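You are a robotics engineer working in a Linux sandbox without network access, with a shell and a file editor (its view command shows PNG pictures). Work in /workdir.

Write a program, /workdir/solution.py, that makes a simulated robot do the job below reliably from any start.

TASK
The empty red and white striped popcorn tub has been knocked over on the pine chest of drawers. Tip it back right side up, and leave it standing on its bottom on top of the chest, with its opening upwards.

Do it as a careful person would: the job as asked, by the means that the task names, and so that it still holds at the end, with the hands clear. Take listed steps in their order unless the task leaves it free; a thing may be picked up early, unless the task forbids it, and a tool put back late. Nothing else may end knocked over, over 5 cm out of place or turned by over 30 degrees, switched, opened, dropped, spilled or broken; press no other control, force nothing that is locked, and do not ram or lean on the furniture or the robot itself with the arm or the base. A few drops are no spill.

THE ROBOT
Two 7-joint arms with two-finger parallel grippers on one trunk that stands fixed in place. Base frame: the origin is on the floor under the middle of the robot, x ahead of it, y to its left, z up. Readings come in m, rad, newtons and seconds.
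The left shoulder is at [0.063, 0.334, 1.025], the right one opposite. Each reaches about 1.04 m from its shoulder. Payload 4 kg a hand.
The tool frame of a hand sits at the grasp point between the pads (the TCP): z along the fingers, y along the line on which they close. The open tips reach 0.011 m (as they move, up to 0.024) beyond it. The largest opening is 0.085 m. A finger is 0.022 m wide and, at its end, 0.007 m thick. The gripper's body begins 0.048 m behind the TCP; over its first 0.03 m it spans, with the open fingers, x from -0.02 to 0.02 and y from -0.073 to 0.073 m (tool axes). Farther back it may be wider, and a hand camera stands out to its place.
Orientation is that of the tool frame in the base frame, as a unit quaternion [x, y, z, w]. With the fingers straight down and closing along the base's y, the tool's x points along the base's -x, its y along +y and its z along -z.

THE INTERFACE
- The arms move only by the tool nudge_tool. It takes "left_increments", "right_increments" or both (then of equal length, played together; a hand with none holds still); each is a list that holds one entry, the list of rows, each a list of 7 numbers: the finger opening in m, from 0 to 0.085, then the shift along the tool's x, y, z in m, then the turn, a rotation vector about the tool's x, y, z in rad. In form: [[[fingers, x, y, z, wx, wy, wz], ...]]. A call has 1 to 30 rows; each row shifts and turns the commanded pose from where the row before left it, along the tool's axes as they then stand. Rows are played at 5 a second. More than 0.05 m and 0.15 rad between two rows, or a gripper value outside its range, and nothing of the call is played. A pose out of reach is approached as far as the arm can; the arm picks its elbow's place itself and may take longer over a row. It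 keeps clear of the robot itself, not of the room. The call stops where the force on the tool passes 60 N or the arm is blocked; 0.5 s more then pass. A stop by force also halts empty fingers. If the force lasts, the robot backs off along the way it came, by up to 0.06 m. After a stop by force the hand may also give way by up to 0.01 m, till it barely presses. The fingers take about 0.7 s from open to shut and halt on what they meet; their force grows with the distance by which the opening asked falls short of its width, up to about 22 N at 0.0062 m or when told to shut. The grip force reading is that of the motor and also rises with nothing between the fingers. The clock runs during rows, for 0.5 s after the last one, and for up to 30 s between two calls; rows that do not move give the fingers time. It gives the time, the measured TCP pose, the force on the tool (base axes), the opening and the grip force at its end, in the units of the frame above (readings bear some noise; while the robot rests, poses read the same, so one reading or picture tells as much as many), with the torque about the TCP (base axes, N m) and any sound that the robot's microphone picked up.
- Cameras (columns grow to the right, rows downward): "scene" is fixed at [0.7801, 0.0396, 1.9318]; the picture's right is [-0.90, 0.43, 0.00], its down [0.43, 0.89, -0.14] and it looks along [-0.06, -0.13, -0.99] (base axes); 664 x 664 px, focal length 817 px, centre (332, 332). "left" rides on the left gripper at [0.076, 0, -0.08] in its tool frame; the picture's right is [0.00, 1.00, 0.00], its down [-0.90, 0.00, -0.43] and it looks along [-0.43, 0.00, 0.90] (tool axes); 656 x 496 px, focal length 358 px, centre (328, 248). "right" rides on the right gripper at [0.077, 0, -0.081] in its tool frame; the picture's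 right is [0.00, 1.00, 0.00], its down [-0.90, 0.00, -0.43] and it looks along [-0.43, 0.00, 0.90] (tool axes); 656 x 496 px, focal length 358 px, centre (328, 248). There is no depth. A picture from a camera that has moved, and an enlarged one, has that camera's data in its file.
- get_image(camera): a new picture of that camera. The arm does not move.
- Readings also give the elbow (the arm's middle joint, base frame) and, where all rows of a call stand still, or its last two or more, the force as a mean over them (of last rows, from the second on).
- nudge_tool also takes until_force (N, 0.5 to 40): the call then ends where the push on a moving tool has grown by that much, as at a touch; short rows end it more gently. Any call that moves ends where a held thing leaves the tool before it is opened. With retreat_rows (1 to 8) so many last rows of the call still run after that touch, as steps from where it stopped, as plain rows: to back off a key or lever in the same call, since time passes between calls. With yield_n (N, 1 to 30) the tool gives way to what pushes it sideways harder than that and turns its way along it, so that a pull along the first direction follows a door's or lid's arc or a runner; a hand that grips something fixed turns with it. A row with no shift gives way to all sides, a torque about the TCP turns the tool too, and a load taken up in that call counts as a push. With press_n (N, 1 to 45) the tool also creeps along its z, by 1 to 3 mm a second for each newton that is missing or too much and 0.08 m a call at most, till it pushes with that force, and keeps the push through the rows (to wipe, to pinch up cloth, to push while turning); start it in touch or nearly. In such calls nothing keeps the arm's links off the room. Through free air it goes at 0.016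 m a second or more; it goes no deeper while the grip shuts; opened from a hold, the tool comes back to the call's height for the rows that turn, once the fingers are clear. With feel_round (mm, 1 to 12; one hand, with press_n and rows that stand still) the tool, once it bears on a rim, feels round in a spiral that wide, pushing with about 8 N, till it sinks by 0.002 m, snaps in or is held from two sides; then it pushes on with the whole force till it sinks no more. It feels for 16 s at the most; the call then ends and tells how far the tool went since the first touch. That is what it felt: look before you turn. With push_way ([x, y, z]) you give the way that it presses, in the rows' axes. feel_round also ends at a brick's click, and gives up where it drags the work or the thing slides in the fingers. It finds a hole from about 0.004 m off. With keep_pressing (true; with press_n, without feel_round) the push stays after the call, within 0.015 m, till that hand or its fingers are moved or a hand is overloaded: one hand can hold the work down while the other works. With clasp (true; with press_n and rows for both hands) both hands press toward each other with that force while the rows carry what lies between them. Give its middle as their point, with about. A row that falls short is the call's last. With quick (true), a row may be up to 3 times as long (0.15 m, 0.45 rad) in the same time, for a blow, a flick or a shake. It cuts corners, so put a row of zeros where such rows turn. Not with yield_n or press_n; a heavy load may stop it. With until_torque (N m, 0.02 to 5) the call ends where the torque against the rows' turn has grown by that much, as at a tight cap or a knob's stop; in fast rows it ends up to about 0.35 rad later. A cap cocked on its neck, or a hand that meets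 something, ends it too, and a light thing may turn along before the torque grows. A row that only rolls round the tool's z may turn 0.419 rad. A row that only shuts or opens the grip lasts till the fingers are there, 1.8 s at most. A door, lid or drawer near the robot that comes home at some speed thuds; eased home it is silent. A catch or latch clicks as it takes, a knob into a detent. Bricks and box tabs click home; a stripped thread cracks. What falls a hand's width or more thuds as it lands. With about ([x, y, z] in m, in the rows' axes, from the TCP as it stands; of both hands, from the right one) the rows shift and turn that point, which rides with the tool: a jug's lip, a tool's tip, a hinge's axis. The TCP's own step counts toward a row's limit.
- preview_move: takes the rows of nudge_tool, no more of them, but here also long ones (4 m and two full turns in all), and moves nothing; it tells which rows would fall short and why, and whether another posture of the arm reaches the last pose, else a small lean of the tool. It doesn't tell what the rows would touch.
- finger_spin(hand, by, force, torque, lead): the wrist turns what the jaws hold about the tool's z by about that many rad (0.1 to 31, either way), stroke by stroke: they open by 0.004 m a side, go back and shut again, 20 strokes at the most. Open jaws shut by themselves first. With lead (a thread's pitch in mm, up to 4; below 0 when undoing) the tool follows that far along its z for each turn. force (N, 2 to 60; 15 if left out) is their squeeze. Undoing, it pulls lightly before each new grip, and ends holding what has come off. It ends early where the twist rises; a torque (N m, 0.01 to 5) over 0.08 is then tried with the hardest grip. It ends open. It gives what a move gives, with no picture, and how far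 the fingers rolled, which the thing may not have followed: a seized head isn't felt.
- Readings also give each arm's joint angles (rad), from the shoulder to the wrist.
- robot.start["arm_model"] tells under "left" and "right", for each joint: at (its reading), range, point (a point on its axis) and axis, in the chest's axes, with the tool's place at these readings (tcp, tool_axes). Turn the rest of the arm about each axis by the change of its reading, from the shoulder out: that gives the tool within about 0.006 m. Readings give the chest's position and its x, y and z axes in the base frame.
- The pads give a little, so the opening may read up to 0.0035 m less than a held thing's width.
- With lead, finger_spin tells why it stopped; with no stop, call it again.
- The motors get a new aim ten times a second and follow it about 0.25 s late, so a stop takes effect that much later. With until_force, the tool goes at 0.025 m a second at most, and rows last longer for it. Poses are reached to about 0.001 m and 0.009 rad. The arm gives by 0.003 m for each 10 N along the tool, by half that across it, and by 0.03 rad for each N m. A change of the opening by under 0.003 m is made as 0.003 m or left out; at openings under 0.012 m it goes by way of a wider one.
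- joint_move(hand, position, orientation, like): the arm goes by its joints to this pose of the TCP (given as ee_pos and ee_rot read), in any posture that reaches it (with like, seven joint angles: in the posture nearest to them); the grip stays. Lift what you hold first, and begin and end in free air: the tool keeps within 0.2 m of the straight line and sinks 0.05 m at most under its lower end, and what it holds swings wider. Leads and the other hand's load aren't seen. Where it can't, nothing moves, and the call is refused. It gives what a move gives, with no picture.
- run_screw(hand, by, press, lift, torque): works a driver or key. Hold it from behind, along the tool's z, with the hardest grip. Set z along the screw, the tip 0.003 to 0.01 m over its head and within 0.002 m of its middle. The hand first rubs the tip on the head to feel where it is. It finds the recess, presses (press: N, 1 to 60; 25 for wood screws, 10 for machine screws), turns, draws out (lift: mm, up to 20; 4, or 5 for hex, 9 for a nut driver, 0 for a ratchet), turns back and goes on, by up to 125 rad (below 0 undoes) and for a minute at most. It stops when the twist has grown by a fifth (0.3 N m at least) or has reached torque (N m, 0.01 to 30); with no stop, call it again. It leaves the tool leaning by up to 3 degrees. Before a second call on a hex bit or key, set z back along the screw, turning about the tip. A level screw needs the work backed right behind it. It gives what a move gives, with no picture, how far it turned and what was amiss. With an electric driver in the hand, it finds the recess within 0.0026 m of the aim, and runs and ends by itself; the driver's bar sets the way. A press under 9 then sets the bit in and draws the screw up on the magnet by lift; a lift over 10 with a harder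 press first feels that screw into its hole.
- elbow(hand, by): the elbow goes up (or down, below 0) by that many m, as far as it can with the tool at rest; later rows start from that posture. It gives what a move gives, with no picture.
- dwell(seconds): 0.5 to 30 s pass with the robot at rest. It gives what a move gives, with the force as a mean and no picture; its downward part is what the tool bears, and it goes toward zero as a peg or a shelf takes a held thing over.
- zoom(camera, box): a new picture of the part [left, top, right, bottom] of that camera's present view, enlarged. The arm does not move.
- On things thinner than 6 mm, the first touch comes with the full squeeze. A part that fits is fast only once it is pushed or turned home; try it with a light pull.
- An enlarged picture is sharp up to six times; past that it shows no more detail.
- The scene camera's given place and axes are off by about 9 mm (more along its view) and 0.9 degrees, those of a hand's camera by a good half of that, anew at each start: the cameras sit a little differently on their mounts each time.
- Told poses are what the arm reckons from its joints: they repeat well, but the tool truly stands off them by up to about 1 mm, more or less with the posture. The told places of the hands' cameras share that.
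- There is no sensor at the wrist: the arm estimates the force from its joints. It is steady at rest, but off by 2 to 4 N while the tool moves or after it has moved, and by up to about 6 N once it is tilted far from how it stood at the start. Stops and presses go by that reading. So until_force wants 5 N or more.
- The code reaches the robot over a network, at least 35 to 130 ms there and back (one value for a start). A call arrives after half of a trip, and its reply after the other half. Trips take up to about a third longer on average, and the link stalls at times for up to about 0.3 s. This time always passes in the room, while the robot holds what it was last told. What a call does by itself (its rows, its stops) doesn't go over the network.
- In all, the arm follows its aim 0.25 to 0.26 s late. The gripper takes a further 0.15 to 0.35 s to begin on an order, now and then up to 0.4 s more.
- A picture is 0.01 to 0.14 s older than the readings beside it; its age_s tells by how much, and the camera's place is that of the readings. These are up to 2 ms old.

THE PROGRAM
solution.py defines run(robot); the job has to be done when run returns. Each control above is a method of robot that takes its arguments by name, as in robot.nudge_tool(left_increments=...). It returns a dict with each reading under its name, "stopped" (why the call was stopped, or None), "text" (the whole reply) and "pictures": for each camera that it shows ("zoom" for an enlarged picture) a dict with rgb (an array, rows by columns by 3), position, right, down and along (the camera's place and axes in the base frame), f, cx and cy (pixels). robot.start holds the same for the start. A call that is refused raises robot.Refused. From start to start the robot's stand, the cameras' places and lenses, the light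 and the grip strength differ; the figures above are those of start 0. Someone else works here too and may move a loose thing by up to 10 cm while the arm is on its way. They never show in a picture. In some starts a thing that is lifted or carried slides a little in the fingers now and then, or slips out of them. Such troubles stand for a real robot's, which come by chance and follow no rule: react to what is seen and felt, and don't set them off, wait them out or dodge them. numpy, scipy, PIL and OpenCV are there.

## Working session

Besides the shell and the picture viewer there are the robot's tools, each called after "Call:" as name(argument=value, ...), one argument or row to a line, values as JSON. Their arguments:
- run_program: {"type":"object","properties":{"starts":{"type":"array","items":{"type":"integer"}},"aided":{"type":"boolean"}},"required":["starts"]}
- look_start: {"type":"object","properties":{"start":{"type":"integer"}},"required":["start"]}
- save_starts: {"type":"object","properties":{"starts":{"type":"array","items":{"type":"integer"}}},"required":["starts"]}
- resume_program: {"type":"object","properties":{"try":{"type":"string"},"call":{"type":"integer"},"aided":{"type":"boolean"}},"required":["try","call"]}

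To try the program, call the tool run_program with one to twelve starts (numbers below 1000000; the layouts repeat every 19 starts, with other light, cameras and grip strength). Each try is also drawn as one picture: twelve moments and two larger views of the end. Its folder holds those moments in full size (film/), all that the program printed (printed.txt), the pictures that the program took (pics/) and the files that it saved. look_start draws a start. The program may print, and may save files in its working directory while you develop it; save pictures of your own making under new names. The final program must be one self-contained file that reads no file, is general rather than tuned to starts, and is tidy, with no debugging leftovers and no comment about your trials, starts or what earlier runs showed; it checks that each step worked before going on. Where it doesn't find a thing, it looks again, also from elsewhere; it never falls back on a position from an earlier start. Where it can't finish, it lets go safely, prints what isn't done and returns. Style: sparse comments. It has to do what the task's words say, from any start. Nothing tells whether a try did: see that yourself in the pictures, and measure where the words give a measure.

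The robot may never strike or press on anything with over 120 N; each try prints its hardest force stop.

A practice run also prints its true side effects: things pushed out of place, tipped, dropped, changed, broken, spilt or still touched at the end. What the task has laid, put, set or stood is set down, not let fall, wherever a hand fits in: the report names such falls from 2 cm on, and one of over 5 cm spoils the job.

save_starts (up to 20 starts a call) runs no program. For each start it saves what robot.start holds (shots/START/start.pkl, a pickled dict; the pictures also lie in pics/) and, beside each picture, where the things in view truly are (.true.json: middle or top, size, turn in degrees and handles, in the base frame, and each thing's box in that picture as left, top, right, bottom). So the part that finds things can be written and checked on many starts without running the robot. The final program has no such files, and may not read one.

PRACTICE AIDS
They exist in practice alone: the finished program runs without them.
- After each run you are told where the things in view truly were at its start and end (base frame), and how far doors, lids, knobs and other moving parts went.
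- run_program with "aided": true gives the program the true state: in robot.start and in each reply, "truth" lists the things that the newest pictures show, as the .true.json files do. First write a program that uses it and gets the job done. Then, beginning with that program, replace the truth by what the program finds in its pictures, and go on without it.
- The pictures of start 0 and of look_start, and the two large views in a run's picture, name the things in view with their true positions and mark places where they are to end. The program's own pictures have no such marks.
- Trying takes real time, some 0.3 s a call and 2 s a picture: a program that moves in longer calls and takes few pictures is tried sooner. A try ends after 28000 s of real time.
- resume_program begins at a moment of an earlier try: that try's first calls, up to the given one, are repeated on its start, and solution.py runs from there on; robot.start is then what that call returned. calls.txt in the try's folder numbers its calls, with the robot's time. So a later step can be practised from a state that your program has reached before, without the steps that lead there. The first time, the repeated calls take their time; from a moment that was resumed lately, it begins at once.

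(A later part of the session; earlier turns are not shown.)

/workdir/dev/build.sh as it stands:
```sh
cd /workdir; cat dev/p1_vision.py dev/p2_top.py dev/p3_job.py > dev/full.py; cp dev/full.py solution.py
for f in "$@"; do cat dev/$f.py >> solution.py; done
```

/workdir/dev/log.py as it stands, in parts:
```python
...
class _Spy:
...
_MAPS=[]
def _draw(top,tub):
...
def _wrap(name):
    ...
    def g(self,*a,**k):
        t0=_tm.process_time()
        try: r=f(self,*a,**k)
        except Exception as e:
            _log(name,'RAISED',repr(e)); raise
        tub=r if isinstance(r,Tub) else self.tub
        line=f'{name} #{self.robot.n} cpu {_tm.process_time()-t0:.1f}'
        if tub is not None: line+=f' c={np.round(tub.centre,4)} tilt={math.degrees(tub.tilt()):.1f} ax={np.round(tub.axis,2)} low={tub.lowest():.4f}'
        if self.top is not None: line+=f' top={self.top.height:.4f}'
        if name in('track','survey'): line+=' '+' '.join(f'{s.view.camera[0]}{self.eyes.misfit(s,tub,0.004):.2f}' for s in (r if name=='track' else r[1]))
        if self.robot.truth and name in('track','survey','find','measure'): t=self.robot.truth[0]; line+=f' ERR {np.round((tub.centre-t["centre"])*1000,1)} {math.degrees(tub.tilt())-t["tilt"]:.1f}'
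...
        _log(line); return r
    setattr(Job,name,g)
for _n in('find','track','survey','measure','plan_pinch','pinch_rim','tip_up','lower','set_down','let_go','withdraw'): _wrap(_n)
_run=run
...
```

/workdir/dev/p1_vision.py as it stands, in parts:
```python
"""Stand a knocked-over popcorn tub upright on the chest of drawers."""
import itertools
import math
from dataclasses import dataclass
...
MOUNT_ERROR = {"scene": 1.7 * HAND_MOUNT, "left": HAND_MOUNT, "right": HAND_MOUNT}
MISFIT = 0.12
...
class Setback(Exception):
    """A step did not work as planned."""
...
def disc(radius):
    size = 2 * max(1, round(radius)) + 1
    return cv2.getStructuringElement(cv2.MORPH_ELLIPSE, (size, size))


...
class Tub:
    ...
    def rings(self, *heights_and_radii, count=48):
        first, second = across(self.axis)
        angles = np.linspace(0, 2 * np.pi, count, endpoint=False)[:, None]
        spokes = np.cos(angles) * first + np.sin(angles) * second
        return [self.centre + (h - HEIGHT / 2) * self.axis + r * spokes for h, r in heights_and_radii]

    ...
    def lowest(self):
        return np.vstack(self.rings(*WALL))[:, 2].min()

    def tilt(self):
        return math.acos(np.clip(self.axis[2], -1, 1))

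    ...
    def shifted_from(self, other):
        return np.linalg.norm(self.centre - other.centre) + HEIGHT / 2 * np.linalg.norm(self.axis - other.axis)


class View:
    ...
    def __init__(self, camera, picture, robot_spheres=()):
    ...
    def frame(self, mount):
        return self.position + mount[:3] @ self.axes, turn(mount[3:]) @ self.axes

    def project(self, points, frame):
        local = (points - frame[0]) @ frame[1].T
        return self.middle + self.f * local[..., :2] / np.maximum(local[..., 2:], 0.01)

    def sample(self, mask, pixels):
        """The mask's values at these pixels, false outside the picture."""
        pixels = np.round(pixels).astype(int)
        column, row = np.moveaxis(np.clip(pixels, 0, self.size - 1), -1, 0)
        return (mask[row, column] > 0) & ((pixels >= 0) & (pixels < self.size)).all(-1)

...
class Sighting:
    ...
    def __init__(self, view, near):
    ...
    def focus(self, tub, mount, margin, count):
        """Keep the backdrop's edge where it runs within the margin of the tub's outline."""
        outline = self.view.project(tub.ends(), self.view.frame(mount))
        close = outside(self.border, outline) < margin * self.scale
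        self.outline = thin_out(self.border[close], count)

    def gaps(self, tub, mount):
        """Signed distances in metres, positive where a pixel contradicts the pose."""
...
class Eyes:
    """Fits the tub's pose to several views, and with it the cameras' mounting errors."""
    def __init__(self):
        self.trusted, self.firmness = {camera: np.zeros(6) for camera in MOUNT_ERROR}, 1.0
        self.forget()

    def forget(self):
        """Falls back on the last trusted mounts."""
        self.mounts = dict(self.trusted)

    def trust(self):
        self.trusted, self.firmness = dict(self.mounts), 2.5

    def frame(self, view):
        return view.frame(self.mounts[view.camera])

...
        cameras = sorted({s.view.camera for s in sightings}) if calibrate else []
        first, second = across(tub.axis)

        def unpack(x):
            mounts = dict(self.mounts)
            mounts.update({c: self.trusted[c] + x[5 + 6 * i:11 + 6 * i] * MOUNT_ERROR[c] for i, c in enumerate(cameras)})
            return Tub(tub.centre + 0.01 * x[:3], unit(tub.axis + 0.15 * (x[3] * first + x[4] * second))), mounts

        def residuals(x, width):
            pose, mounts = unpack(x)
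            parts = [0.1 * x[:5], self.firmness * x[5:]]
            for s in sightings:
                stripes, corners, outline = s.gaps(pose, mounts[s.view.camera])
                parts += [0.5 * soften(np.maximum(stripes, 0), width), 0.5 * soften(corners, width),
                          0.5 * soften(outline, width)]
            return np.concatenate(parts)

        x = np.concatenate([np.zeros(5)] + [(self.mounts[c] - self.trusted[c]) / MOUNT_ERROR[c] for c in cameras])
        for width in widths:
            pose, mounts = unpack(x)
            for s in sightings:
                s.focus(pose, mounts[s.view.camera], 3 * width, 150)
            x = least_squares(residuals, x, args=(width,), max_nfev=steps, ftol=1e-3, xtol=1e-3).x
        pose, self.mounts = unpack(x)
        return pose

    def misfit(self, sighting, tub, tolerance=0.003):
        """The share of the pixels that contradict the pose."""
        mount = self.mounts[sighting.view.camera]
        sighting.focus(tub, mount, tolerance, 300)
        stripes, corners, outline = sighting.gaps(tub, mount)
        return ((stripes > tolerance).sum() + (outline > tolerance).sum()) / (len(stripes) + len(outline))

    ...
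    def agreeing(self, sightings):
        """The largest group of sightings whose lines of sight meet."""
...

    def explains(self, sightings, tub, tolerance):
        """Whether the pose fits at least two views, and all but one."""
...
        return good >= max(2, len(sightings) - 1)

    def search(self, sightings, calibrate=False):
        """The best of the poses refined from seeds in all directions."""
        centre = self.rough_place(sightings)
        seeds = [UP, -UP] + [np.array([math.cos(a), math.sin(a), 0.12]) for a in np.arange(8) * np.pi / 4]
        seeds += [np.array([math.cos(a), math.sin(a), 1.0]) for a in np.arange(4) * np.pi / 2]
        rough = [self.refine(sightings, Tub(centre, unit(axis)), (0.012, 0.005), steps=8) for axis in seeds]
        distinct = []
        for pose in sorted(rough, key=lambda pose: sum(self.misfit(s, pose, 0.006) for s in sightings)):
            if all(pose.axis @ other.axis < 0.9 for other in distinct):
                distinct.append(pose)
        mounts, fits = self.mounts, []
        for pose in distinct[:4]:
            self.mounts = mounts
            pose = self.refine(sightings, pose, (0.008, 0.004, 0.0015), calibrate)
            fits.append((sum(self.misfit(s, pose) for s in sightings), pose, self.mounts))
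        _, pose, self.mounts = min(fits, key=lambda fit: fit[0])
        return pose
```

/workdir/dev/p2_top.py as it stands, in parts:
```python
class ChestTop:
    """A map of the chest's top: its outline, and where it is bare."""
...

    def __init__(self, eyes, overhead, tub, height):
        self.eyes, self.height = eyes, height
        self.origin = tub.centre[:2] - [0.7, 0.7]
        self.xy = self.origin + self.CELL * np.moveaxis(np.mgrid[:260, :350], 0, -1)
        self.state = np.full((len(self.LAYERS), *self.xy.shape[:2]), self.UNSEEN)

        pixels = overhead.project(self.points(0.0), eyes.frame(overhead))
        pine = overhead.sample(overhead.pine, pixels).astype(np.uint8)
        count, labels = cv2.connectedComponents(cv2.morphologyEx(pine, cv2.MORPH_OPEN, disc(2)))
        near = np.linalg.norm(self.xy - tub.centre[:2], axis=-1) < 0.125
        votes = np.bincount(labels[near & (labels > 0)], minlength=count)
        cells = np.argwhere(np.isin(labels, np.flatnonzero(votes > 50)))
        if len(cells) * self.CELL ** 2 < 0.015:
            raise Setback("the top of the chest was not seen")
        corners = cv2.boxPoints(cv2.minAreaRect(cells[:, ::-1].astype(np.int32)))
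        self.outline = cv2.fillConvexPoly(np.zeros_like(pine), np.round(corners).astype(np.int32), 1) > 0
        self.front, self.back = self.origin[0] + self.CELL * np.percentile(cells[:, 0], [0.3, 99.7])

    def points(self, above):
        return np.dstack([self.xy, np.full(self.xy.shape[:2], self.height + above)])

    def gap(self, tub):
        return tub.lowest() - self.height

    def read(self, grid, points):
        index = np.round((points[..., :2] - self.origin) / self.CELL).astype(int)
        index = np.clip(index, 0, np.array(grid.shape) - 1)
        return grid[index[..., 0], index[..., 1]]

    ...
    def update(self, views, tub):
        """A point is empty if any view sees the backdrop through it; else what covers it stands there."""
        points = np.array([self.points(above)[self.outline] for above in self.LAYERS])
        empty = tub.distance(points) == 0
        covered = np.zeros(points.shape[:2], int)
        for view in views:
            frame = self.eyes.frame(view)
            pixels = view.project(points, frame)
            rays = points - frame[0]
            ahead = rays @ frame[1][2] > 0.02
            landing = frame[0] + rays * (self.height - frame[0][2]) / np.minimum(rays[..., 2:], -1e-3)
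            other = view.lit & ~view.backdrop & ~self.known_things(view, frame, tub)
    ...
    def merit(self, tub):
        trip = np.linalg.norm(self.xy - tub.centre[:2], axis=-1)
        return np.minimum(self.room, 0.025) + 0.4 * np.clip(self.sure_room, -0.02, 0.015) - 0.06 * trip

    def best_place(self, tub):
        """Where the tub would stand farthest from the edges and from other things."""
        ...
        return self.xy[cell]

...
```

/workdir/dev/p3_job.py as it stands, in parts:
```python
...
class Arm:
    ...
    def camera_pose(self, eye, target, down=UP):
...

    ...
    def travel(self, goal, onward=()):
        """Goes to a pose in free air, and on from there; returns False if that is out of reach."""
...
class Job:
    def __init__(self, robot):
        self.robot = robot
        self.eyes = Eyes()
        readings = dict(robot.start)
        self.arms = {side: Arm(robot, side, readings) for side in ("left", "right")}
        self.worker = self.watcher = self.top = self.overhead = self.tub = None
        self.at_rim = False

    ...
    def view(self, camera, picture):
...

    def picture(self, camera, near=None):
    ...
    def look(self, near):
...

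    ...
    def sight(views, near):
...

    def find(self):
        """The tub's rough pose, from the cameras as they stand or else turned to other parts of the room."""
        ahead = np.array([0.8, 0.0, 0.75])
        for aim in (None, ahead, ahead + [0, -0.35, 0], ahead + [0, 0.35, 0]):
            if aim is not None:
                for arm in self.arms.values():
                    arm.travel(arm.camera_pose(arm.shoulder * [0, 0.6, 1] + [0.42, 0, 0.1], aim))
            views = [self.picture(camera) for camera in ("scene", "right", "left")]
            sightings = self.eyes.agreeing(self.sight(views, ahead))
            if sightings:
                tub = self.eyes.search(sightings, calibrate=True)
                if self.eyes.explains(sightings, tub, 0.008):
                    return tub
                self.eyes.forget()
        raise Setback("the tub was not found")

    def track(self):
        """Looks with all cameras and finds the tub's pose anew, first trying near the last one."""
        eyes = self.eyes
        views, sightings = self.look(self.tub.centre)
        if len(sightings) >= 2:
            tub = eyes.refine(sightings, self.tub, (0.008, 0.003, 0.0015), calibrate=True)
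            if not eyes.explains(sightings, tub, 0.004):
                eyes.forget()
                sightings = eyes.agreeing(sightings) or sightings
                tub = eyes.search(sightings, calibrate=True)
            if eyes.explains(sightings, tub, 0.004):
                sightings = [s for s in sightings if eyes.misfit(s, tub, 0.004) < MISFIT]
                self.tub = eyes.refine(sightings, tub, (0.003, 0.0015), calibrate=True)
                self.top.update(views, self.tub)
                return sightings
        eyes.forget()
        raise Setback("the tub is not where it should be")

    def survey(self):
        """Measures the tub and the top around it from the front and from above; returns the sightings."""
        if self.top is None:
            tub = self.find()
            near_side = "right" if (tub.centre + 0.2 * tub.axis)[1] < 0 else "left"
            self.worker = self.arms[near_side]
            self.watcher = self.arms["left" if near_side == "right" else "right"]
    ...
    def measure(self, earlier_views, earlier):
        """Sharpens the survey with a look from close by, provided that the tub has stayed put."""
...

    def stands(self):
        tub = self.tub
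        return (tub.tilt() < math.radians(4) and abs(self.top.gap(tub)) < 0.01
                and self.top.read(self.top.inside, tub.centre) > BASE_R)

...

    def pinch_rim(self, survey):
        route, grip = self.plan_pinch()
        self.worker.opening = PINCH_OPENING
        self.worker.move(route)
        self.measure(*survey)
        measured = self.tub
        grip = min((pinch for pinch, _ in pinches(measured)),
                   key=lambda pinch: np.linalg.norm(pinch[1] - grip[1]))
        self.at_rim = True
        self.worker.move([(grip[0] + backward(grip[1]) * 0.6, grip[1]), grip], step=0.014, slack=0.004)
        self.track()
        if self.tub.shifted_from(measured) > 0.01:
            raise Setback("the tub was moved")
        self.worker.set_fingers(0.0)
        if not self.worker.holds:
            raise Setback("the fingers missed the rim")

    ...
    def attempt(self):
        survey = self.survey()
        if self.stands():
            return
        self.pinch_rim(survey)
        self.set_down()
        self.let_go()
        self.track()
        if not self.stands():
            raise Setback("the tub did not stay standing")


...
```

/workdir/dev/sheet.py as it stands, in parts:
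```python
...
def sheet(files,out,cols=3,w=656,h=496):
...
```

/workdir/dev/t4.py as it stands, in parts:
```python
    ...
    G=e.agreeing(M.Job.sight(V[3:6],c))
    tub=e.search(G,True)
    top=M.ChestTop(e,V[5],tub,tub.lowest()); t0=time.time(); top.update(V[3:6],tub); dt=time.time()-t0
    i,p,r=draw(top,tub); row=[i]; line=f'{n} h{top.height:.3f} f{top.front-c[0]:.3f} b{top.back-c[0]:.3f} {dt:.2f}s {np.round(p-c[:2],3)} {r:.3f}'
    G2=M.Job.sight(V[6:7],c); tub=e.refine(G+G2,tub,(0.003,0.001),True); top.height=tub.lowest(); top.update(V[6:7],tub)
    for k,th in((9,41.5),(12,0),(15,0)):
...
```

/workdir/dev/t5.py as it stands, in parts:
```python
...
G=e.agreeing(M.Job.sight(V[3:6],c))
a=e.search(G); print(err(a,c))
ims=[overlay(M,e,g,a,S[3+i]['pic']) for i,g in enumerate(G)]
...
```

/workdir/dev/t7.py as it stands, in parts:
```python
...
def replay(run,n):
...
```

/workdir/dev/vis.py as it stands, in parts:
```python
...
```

View /workdir/v/s.png

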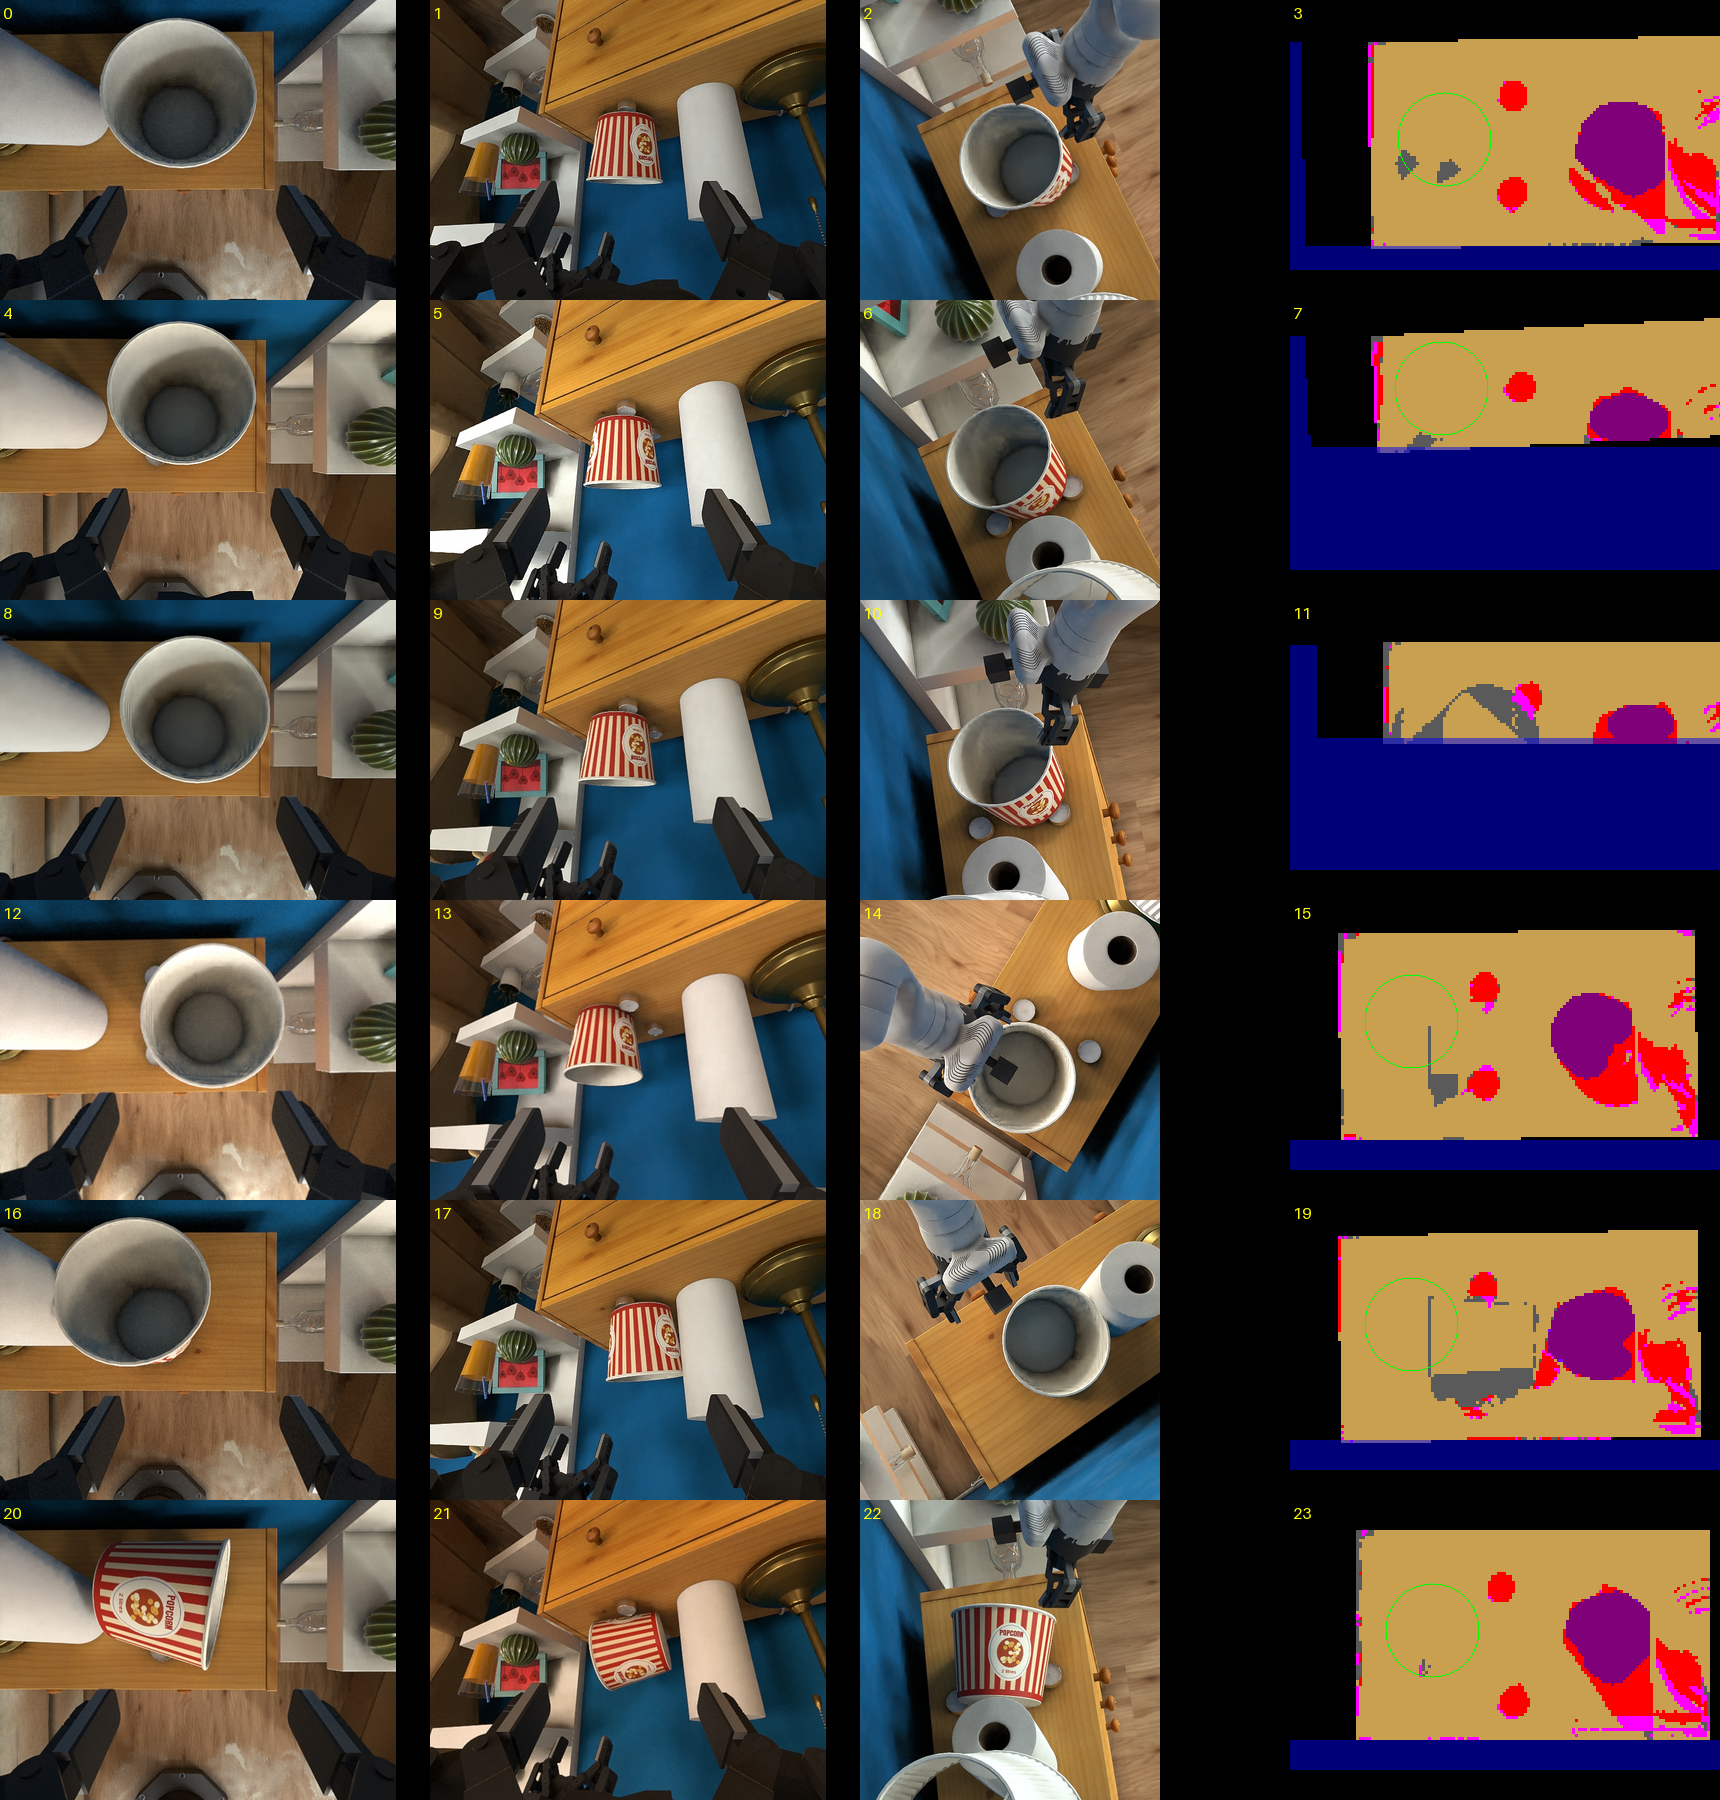

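```bash
cd /workdir && cat > dev/t8.py <<'E'
import sys;sys.path.insert(0,'dev')
from t7 import *
ims=[]
for n,i in((310,5),(306,5)):
    st=replay('010',n); e=M.Eyes()
    G=M.Job.sight(st[0][3],st[0][1].centre); t=e.refine(G,st[0][1],(0.012,0.008,0.004,0.0015),True)
    G2=M.Job.sight(st[1][3],st[1][1].centre); t=e.refine(G+G2,t,(0.006,0.003,0.001),True); e.trust()
    _,t0,sh,V=st[i]; G=M.Job.sight(V,t0.centre)
    for W in((0.008,),(0.008,0.003),(0.008,0.003,0.0015),(0.003,0.0015)):
        e.forget(); t=e.refine(G,t0,W,True); g=G[0]
        m=e.misfit(g,t,0.004); a,b,c=g.gaps(t,e.mounts['right'])
        print(n,W,np.round(t.centre,4),round(np.degrees(t.tilt()),1),round(m,2),(a>0.004).sum(),len(a),(c>0.004).sum(),len(c),g.scale,(e.frame(g.view)[0]-t.centre)@t.axis)
        im=sh[0]['pic']['rgb'].copy()
        for r in t.rings(*M.WALL,*M.RIM): cv2.polylines(im,[np.round(g.view.project(r,e.frame(g.view))).astype(np.int32)],True,(0,255,0),1)
        for P,d in((g.stripes,a),(g.outline,c)):
            for p,x in zip(P,d): cv2.circle(im,tuple(int(v) for v in p),2,(0,255,255) if x>0.004 else (0,0,0),-1)
        ims.append(im)
sheet(ims,'v/s.png',4,492,372)
E
python3 dev/t8.py
```

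```text
310 (0.008,) [ 0.8627 -0.2258  0.7712] 2.2 0.0 0 200 0 300 2956.175696463449 0.06645397002382429
310 (0.008, 0.003) [ 0.8647 -0.2265  0.77  ] 0.6 0.0 0 200 0 300 2956.175696463449 0.06501810257197295
310 (0.008, 0.003, 0.0015) [ 0.8647 -0.2261  0.7718] 0.8 0.24 0 200 118 300 2956.175696463449 0.060246724747961895
310 (0.003, 0.0015) [ 0.8647 -0.2262  0.7717] 0.9 0.24 0 200 118 300 2956.175696463449 0.060315894637658726
306 (0.008,) [ 0.9086 -0.1696  0.771 ] 3.3 0.01 0 200 4 300 2833.0482506429325 0.06554032097219735
306 (0.008, 0.003) [ 0.9097 -0.1708  0.7697] 1.9 0.0 0 200 0 300 2833.0482506429325 0.06432346946975386
306 (0.008, 0.003, 0.0015) [ 0.9091 -0.1707  0.7716] 0.4 0.21 0 200 107 300 2833.0482506429325 0.05742552961075178
306 (0.003, 0.0015) [ 0.9107 -0.1712  0.7686] 0.6 0.0 0 200 0 300 2833.0482506429325 0.06215605088197439
```

View /workdir/v/s.png

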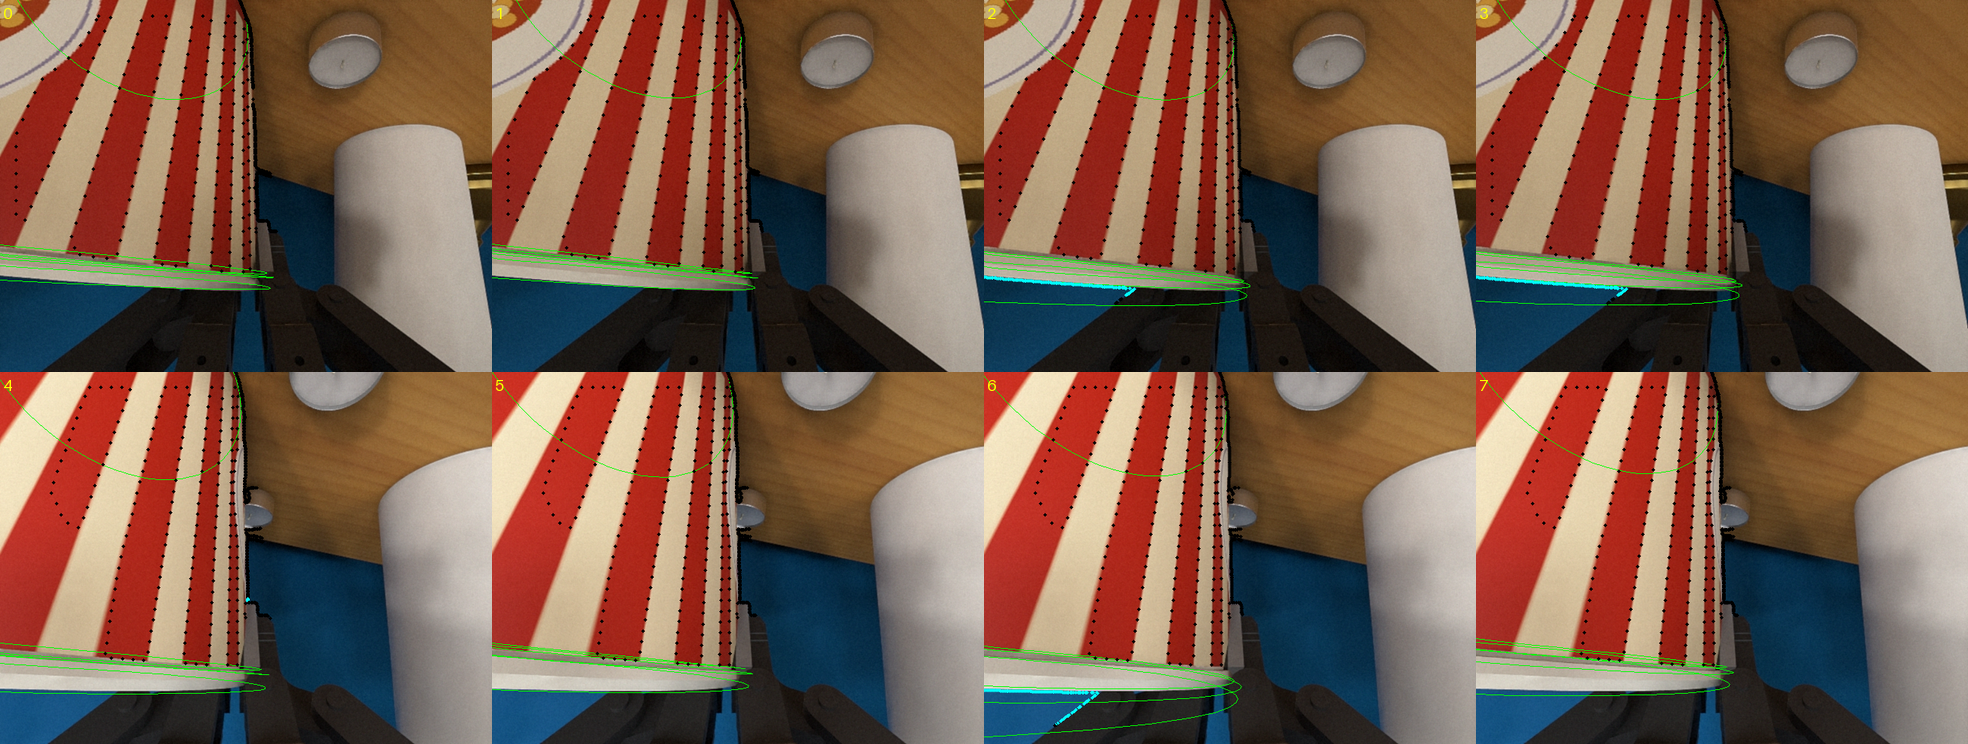

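```bash
cd /workdir && python3 - <<'E'
p='dev/p1_vision.py'; s=open(p).read()
s=s.replace("s.focus(pose, mounts[s.view.camera], 3 * width, 150)","s.focus(pose, mounts[s.view.camera], 2 * width + 0.009, 180)")
s=s.replace('''    def explains(self, sightings, tub, tolerance):
        """Whether the pose fits at least two views, and all but one."""
        good = sum(self.misfit(s, tub, tolerance) < MISFIT for s in sightings)
        return good >= max(2, len(sightings) - 1)
''','''    def support(self, sightings, tub, tolerance=0.004, least=2):
        """The sightings that the pose fits, provided that they are enough and all but one."""
        good = [s for s in sightings if self.misfit(s, tub, tolerance) < MISFIT]
        return good if len(good) >= max(least, len(sightings) - 1) else []
''')
s=s.replace('''    def refine(self, sightings, tub, widths, calibrate=False, steps=12):''','''    def refine(self, sightings, tub, widths, calibrate=True, steps=12):''')
s=s.replace("def search(self, sightings, calibrate=False):","def search(self, sightings):")
s=s.replace("(0.012, 0.005), steps=8) for axis in seeds]","(0.012, 0.005), False, 8) for axis in seeds]")
s=s.replace("(0.008, 0.004, 0.0015), calibrate)","(0.008, 0.004, 0.0015))")
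s+='''
    def locate(self, sightings, expected=None, tolerance=0.004):
        """The pose that fits the sightings, trying the expected one first, and the sightings that it fits."""
        good = []
        if expected is not None and sightings:
            tub = self.refine(sightings, expected, (0.008, 0.003, 0.0015))
            good = self.support(sightings, tub, tolerance, 1 if tub.shifted_from(expected) < 0.012 else 2)
        if not good:
            self.forget()
            sightings = self.agreeing(sightings)
            if sightings:
                tub = self.search(sightings)
                good = self.support(sightings, tub, tolerance)
        if not good:
            self.forget()
            raise Setback("the tub cannot be made out")
        return self.refine(good, tub, (0.003, 0.0015)), good
'''
open(p,'w').write(s)

p='dev/p2_top.py'; s=open(p).read()
i=s.index("    def __init__(self, eyes, overhead"); j=s.index("    def points(self, above):")
s=s[:i]+'''    def __init__(self, eyes, overhead, tub):
        self.eyes, self.overhead, self.middle = eyes, overhead, tub.centre[:2]
        self.origin = self.middle - [0.7, 0.7]
        self.xy = self.origin + self.CELL * np.moveaxis(np.mgrid[:260, :350], 0, -1)
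        self.looks = []
        self.redraw(tub.lowest())

    def redraw(self, height):
        """Draws the map from all looks so far, with the cameras' mounts as they are known now."""
        self.height = height
        pixels = self.overhead.project(self.points(0.0), self.eyes.frame(self.overhead))
        pine = self.overhead.sample(self.overhead.pine, pixels).astype(np.uint8)
        count, labels = cv2.connectedComponents(cv2.morphologyEx(pine, cv2.MORPH_OPEN, disc(2)))
        near = np.linalg.norm(self.xy - self.middle, axis=-1) < 0.18
        votes = np.bincount(labels[near & (labels > 0)], minlength=count)
        cells = np.argwhere(np.isin(labels, np.flatnonzero(votes > 50)))
        if len(cells) * self.CELL ** 2 < 0.015:
            raise Setback("the top of the chest was not seen")
        corners = cv2.boxPoints(cv2.minAreaRect(cells[:, ::-1].astype(np.int32)))
        self.outline = cv2.fillConvexPoly(np.zeros_like(pine), np.round(corners).astype(np.int32), 1) > 0
        self.front, self.back = self.origin[0] + self.CELL * np.percentile(cells[:, 0], [0.3, 99.7])
        self.state = np.full((len(self.LAYERS), *self.xy.shape[:2]), self.UNSEEN)
        looks, self.looks = self.looks, []
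        for views, tub in looks:
            self.update(views, tub)

'''+s[j:]
s=s.replace('''        points = np.array([self.points(above)[self.outline] for above in self.LAYERS])
''','''        self.looks.append((views, tub))
        points = np.array([self.points(above)[self.outline] for above in self.LAYERS])
''')
open(p,'w').write(s)

p='dev/p3_job.py'; s=open(p).read()
i=s.index("    def find(self):"); j=s.index("    def stands(self):")
s=s[:i]+'''    def find(self):
        """The tub's rough pose, from the cameras as they stand or else turned to other parts of the room."""
        ahead = np.array([0.8, 0.0, 0.75])
        for aim in (None, ahead, ahead + [0, -0.35, 0], ahead + [0, 0.35, 0]):
            if aim is not None:
                for arm in self.arms.values():
                    arm.travel(arm.camera_pose(arm.shoulder * [0, 0.6, 1] + [0.42, 0, 0.1], aim))
            views = [self.picture(camera) for camera in ("scene", "right", "left")]
            with contextlib.suppress(Setback):
                return self.eyes.locate(self.sight(views, ahead), tolerance=0.008)[0]
        raise Setback("the tub was not found")

    def track(self):
        """Looks with all cameras, and updates the tub's pose and the map."""
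        views, sightings = self.look(self.tub.centre)
        self.tub, sightings = self.eyes.locate(sightings, self.tub)
        if self.top is not None:
            self.top.update(views, self.tub)
        return sightings

    def face(self, arm, back, aside):
        """Points an arm's camera at the tub, from before the chest and from the arm's own side."""
        eye = self.tub.centre + [-back, aside * np.sign(arm.shoulder[1]), 0.18]
        if self.top is not None:
            eye[0], eye[2] = min(eye[0], self.top.front - back + 0.13), self.top.height + 0.25
        return arm.travel(arm.camera_pose(eye, self.tub.centre + 0.04 * self.tub.axis * [1, 1, 0]))

    def chart(self, earlier):
        """Maps the top around the tub from above."""
        eye = self.tub.centre + 0.075 * self.tub.axis * [1, 1, 0] + [-0.055, 0, 0.3]
        for lean in (0.0, 0.04, 0.08):
            pose = self.worker.camera_pose(eye - [lean / 4, 0, 0], eye + [lean, 0, -0.3], np.array([-1.0, 0, 0]))
            if self.worker.travel((pose[0] - [0.12, 0, -0.03], pose[1]), [pose]):
                break
        else:
            raise Setback("the hand cannot get above the tub")
        views, sightings = self.confirm(earlier)
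        self.top = ChestTop(self.eyes, next(view for view in views if view.camera == self.worker.side), self.tub)
        self.top.update(views, self.tub)
        return sightings

    def confirm(self, earlier):
        """Sharpens the pose and the mounts with a look from a new place, provided that the tub has stayed put."""
        views, sightings = self.look(self.tub.centre)
        tub = self.eyes.refine(earlier + sightings, self.tub, (0.006, 0.003, 0.001))
        sightings = self.eyes.support(sightings, tub, least=1)
        if not (sightings and self.eyes.support(earlier, tub, least=1)):
            self.eyes.forget()
            raise Setback("the tub was moved")
        self.tub = tub
        return views, sightings + [s for s in earlier if s.view.camera == self.worker.side]

    def survey(self):
        """Measures the tub and its surroundings; returns the sightings."""
        if self.tub is None:
            self.tub = self.find()
        if self.worker is None:
            sides = ("right", "left") if (self.tub.centre + 0.2 * self.tub.axis)[1] < 0 else ("left", "right")
            self.worker, self.watcher = (self.arms[side] for side in sides)
        self.worker.opening = 0.085
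        self.face(self.watcher, 0.38, 0.18)
        self.face(self.worker, 0.3, 0.17)
        try:
            sightings = self.track()
        except Setback:
            self.tub = None
            raise
        if self.top is None:
            return self.chart(sightings)
        if abs(self.top.gap(self.tub)) > 0.04 or self.top.read(self.top.beyond, self.tub.centre) > 0:
            raise Setback("the tub is not on the chest")
        return sightings

'''+s[j:]
s=s.replace('''        self.measure(*survey)
        measured = self.tub
''','''        views, _ = self.confirm(sightings)
        if not self.eyes.calibrated:
            self.eyes.trust()
            self.top.redraw(self.tub.lowest())
        measured = self.tub
        self.top.update(views, measured)
''').replace("def pinch_rim(self, survey):","def pinch_rim(self, sightings):")
s=s.replace("survey = self.survey()","sightings = self.survey()").replace("self.pinch_rim(survey)","self.pinch_rim(sightings)")
s=s.replace("self.worker = self.watcher = self.top = self.overhead = self.tub = None","self.worker = self.watcher = self.top = self.tub = None")
open(p,'w').write(s)

p='dev/p1_vision.py'; s=open(p).read()
s=s.replace("import itertools\n","import contextlib\nimport itertools\n")
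s=s.replace("self.trusted, self.firmness = {camera: np.zeros(6) for camera in MOUNT_ERROR}, 1.0","self.trusted, self.calibrated = {camera: np.zeros(6) for camera in MOUNT_ERROR}, False")
s=s.replace("self.trusted, self.firmness = dict(self.mounts), 2.5","self.trusted, self.calibrated = dict(self.mounts), True")
s=s.replace("self.firmness * x[5:]","(2.5 if self.calibrated else 1.0) * x[5:]")
open(p,'w').write(s)

p='dev/log.py'; s=open(p).read()
s=s.replace("""for s in (r if name=='track' else r[1]))""","""for s in (r[1] if name=='confirm' else r))""").replace("if name in('track','survey'): line+=' '","if name in('track','confirm'): line+=' '")
s=s.replace("name in('track','survey','find','measure')","name in('track','find','confirm')").replace("if name in('track','survey','measure'): _MAPS.append(_draw(self.top,tub)); line+=f' place={np.round(self.top.best_place(tub),3)}'","if name in('track','chart','confirm') and self.top is not None: _MAPS.append(_draw(self.top,tub)); line+=f' place={np.round(self.top.xy.reshape(-1,2)[self.top.merit(tub).argmax()],3)}'").replace("'survey','measure','plan_pinch'","'chart','confirm','plan_pinch'")
open(p,'w').write(s)
p='dev/t4.py'; s=open(p).read()
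s=s.replace("e.search(G,True)","e.search(G)").replace("M.ChestTop(e,V[5],tub,tub.lowest())","M.ChestTop(e,V[5],tub)").replace("top.height=tub.lowest(); top.update(V[6:7],tub)","e.trust(); top.redraw(tub.lowest()); top.update(V[6:7],tub); line+=f' m{np.round((tub.centre-c)*1000).astype(int)}'")
open(p,'w').write(s)
E
sh dev/build.sh log slip; python3 dev/t8.py; python3 dev/t4.py
```

```text
310 (0.008,) [ 0.8624 -0.2253  0.7714] 2.3 0.0 0 200 0 300 2956.175696463449 0.06664887955934172
310 (0.008, 0.003) [ 0.8645 -0.2264  0.77  ] 0.8 0.0 0 200 0 300 2956.175696463449 0.06506282929045007
310 (0.008, 0.003, 0.0015) [ 0.8654 -0.2262  0.7698] 0.6 0.0 0 200 0 300 2956.175696463449 0.06469080806712867
310 (0.003, 0.0015) [ 0.8655 -0.2263  0.7698] 0.5 0.0 0 200 0 300 2956.175696463449 0.06464845946084326
306 (0.008,) [ 0.908  -0.1695  0.7713] 3.4 0.02 0 200 12 300 2833.0482506429325 0.0656857688866978
306 (0.008, 0.003) [ 0.9093 -0.1709  0.7701] 2.0 0.0 0 200 0 300 2833.0482506429325 0.0644553409765088
306 (0.008, 0.003, 0.0015) [ 0.9098 -0.1711  0.7698] 1.7 0.0 0 200 0 300 2833.0482506429325 0.06414587970752116
306 (0.003, 0.0015) [ 0.9098 -0.1711  0.7698] 1.7 0.0 0 200 0 300 2833.0482506429325 0.06414591134550278
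100 h0.701 f-0.127 b0.141 0.02s [-0.011 -0.102] 0.015 m[ 1  1 -1] | [1 2 0] -0.2 [0.0, 0.0, 0.0] [-0.003 -0.09 ] 0.025 | [ 2  2 -2] 0.3 [0.0, 0.0] [ 0.001 -0.09 ] 0.027 | [ 1  1 -1] 0.1 [0.0, 0.0, 0.0] [ 0.001 -0.09 ] 0.025 0.5s
101 h0.701 f-0.138 b0.134 0.02s [-0.006 -0.099] 0.020 m[-2 -1  2] | [-5  0  3] 0.2 [0.0, 0.0, 0.0] [-0.002 -0.091] 0.025 | [-6  1  3] 0.3 [0.0, 0.0] [-0.006 -0.091] 0.025 | [-4  1  2] 0.3 [0.0, 0.0, 0.0] [-0.002 -0.095] 0.028 0.4s
102 h0.701 f-0.129 b0.139 0.02s [-0.013 -0.107] 0.015 m[ 0 -2  2] | [-2  1  2] 0.0 [0.0, 0.0, 0.0] [-0.001 -0.095] 0.027 | [-1  1  1] 0.4 [0.0, 0.0, 0.0] [-0.005 -0.091] 0.025 | [-1  0  3] 0.2 [0.0, 0.0, 0.0] [ 0.003 -0.095] 0.025 0.4s
103 h0.700 f-0.139 b0.133 0.02s [-0.023 -0.107] 0.016 m[-2 -1  0] | [-1  0  0] -0.2 [0.0, 0.0, 0.0] [-0.003 -0.091] 0.025 | [-2  0  1] -0.5 [0.0, 0.0] [-0.003 -0.091] 0.025 | [ 0 -1  0] 0.2 [0.01, 0.0] [-0.003 -0.091] 0.025 0.3s
104 h0.696 f-0.139 b0.133 0.02s [-0.011 -0.109] 0.016 m[-2 -3  2] | [-3 -1  2] 0.6 [0.0, 0.0, 0.0] [-0.003 -0.093] 0.026 | [-4  0  2] -0.8 [0.0, 0.0] [-0.007 -0.093] 0.025 | [-3  0  3] 0.2 [0.0, 0.0, 0.0] [-0.003 -0.093] 0.028 0.4s
105 h0.706 f-0.139 b0.129 0.02s [-0.019 -0.101] 0.016 m[-3 -4  4] | [-4  0  5] -0.1 [0.0, 0.0, 0.0] [-0.003 -0.093] 0.027 | [-7  1  5] 1.0 [0.0, 0.0] [-0.007 -0.093] 0.025 | [-5  1  5] 0.3 [0.0, 0.0] [-0.003 -0.093] 0.027 0.3s
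106 h0.691 f-0.136 b0.136 0.02s [-0.004 -0.101] 0.020 m[ 1  1 -2] | [ 1  2 -3] -0.0 [0.0, 0.0, 0.0] [-0.    -0.089] 0.027 | [ 4  0 -4] 0.8 [0.0, 0.0] [-0.    -0.089] 0.027 | [ 1  0 -2] 0.2 [0.0, 0.0, 0.0] [ 0.004 -0.089] 0.024 1.0s
107 h0.692 f-0.132 b0.138 0.02s [-0.002 -0.102] 0.020 m[ 1  1 -2] | [ 2  1 -2] 0.3 [0.0, 0.0, 0.0] [-0.002 -0.09 ] 0.025 | [ 2  0 -2] 0.3 [0.0, 0.0, 0.0] [-0.002 -0.09 ] 0.025 | [ 2  0 -1] 0.3 [0.0, 0.0, 0.0] [ 0.002 -0.094] 0.024 0.5s
108 h0.699 f-0.130 b0.138 0.04s [-0.002 -0.103] 0.020 m[-1 -1  1] | [-3  1  1] -0.0 [0.0, 0.0, 0.0] [-0.002 -0.095] 0.028 | [-3  1  1] -0.9 [0.0, 0.0] [-0.002 -0.095] 0.028 | [-2  0  2] 0.1 [0.0, 0.0, 0.0] [-0.002 -0.095] 0.028 0.6s
109 h0.701 f-0.135 b0.133 0.02s [-0.015 -0.104] 0.016 m[-1 -1  2] | [-2  0  1] 0.5 [0.0, 0.0, 0.0] [-0.003 -0.092] 0.025 | [-3  1  1] 0.4 [0.0, 0.0] [-0.003 -0.092] 0.025 | [-3  1  2] 0.3 [0.0, 0.0] [-0.003 -0.092] 0.025 0.3s
110 h0.698 f-0.134 b0.134 0.02s [-0.006 -0.099] 0.020 m[-1 -1  0] | [-1  1  0] 0.2 [0.0, 0.0, 0.0] [-0.002 -0.091] 0.025 | [-2  0  0] 0.3 [0.0, 0.0] [-0.002 -0.091] 0.025 | [-1  0  1] 0.3 [0.0, 0.0] [ 0.002 -0.091] 0.025 0.2s
111 h0.696 f-0.131 b0.137 0.02s [-0.011 -0.11 ] 0.015 m[-1 -2  1] | [-2  0  1] 0.1 [0.0, 0.0, 0.0] [-0.003 -0.09 ] 0.025 | [-3  0  0] 0.4 [0.0, 0.0, 0.0] [-0.003 -0.09 ] 0.025 | [-3 -1  1] 0.5 [0.0, 0.0, 0.0] [-0.003 -0.09 ] 0.025 0.4s
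```

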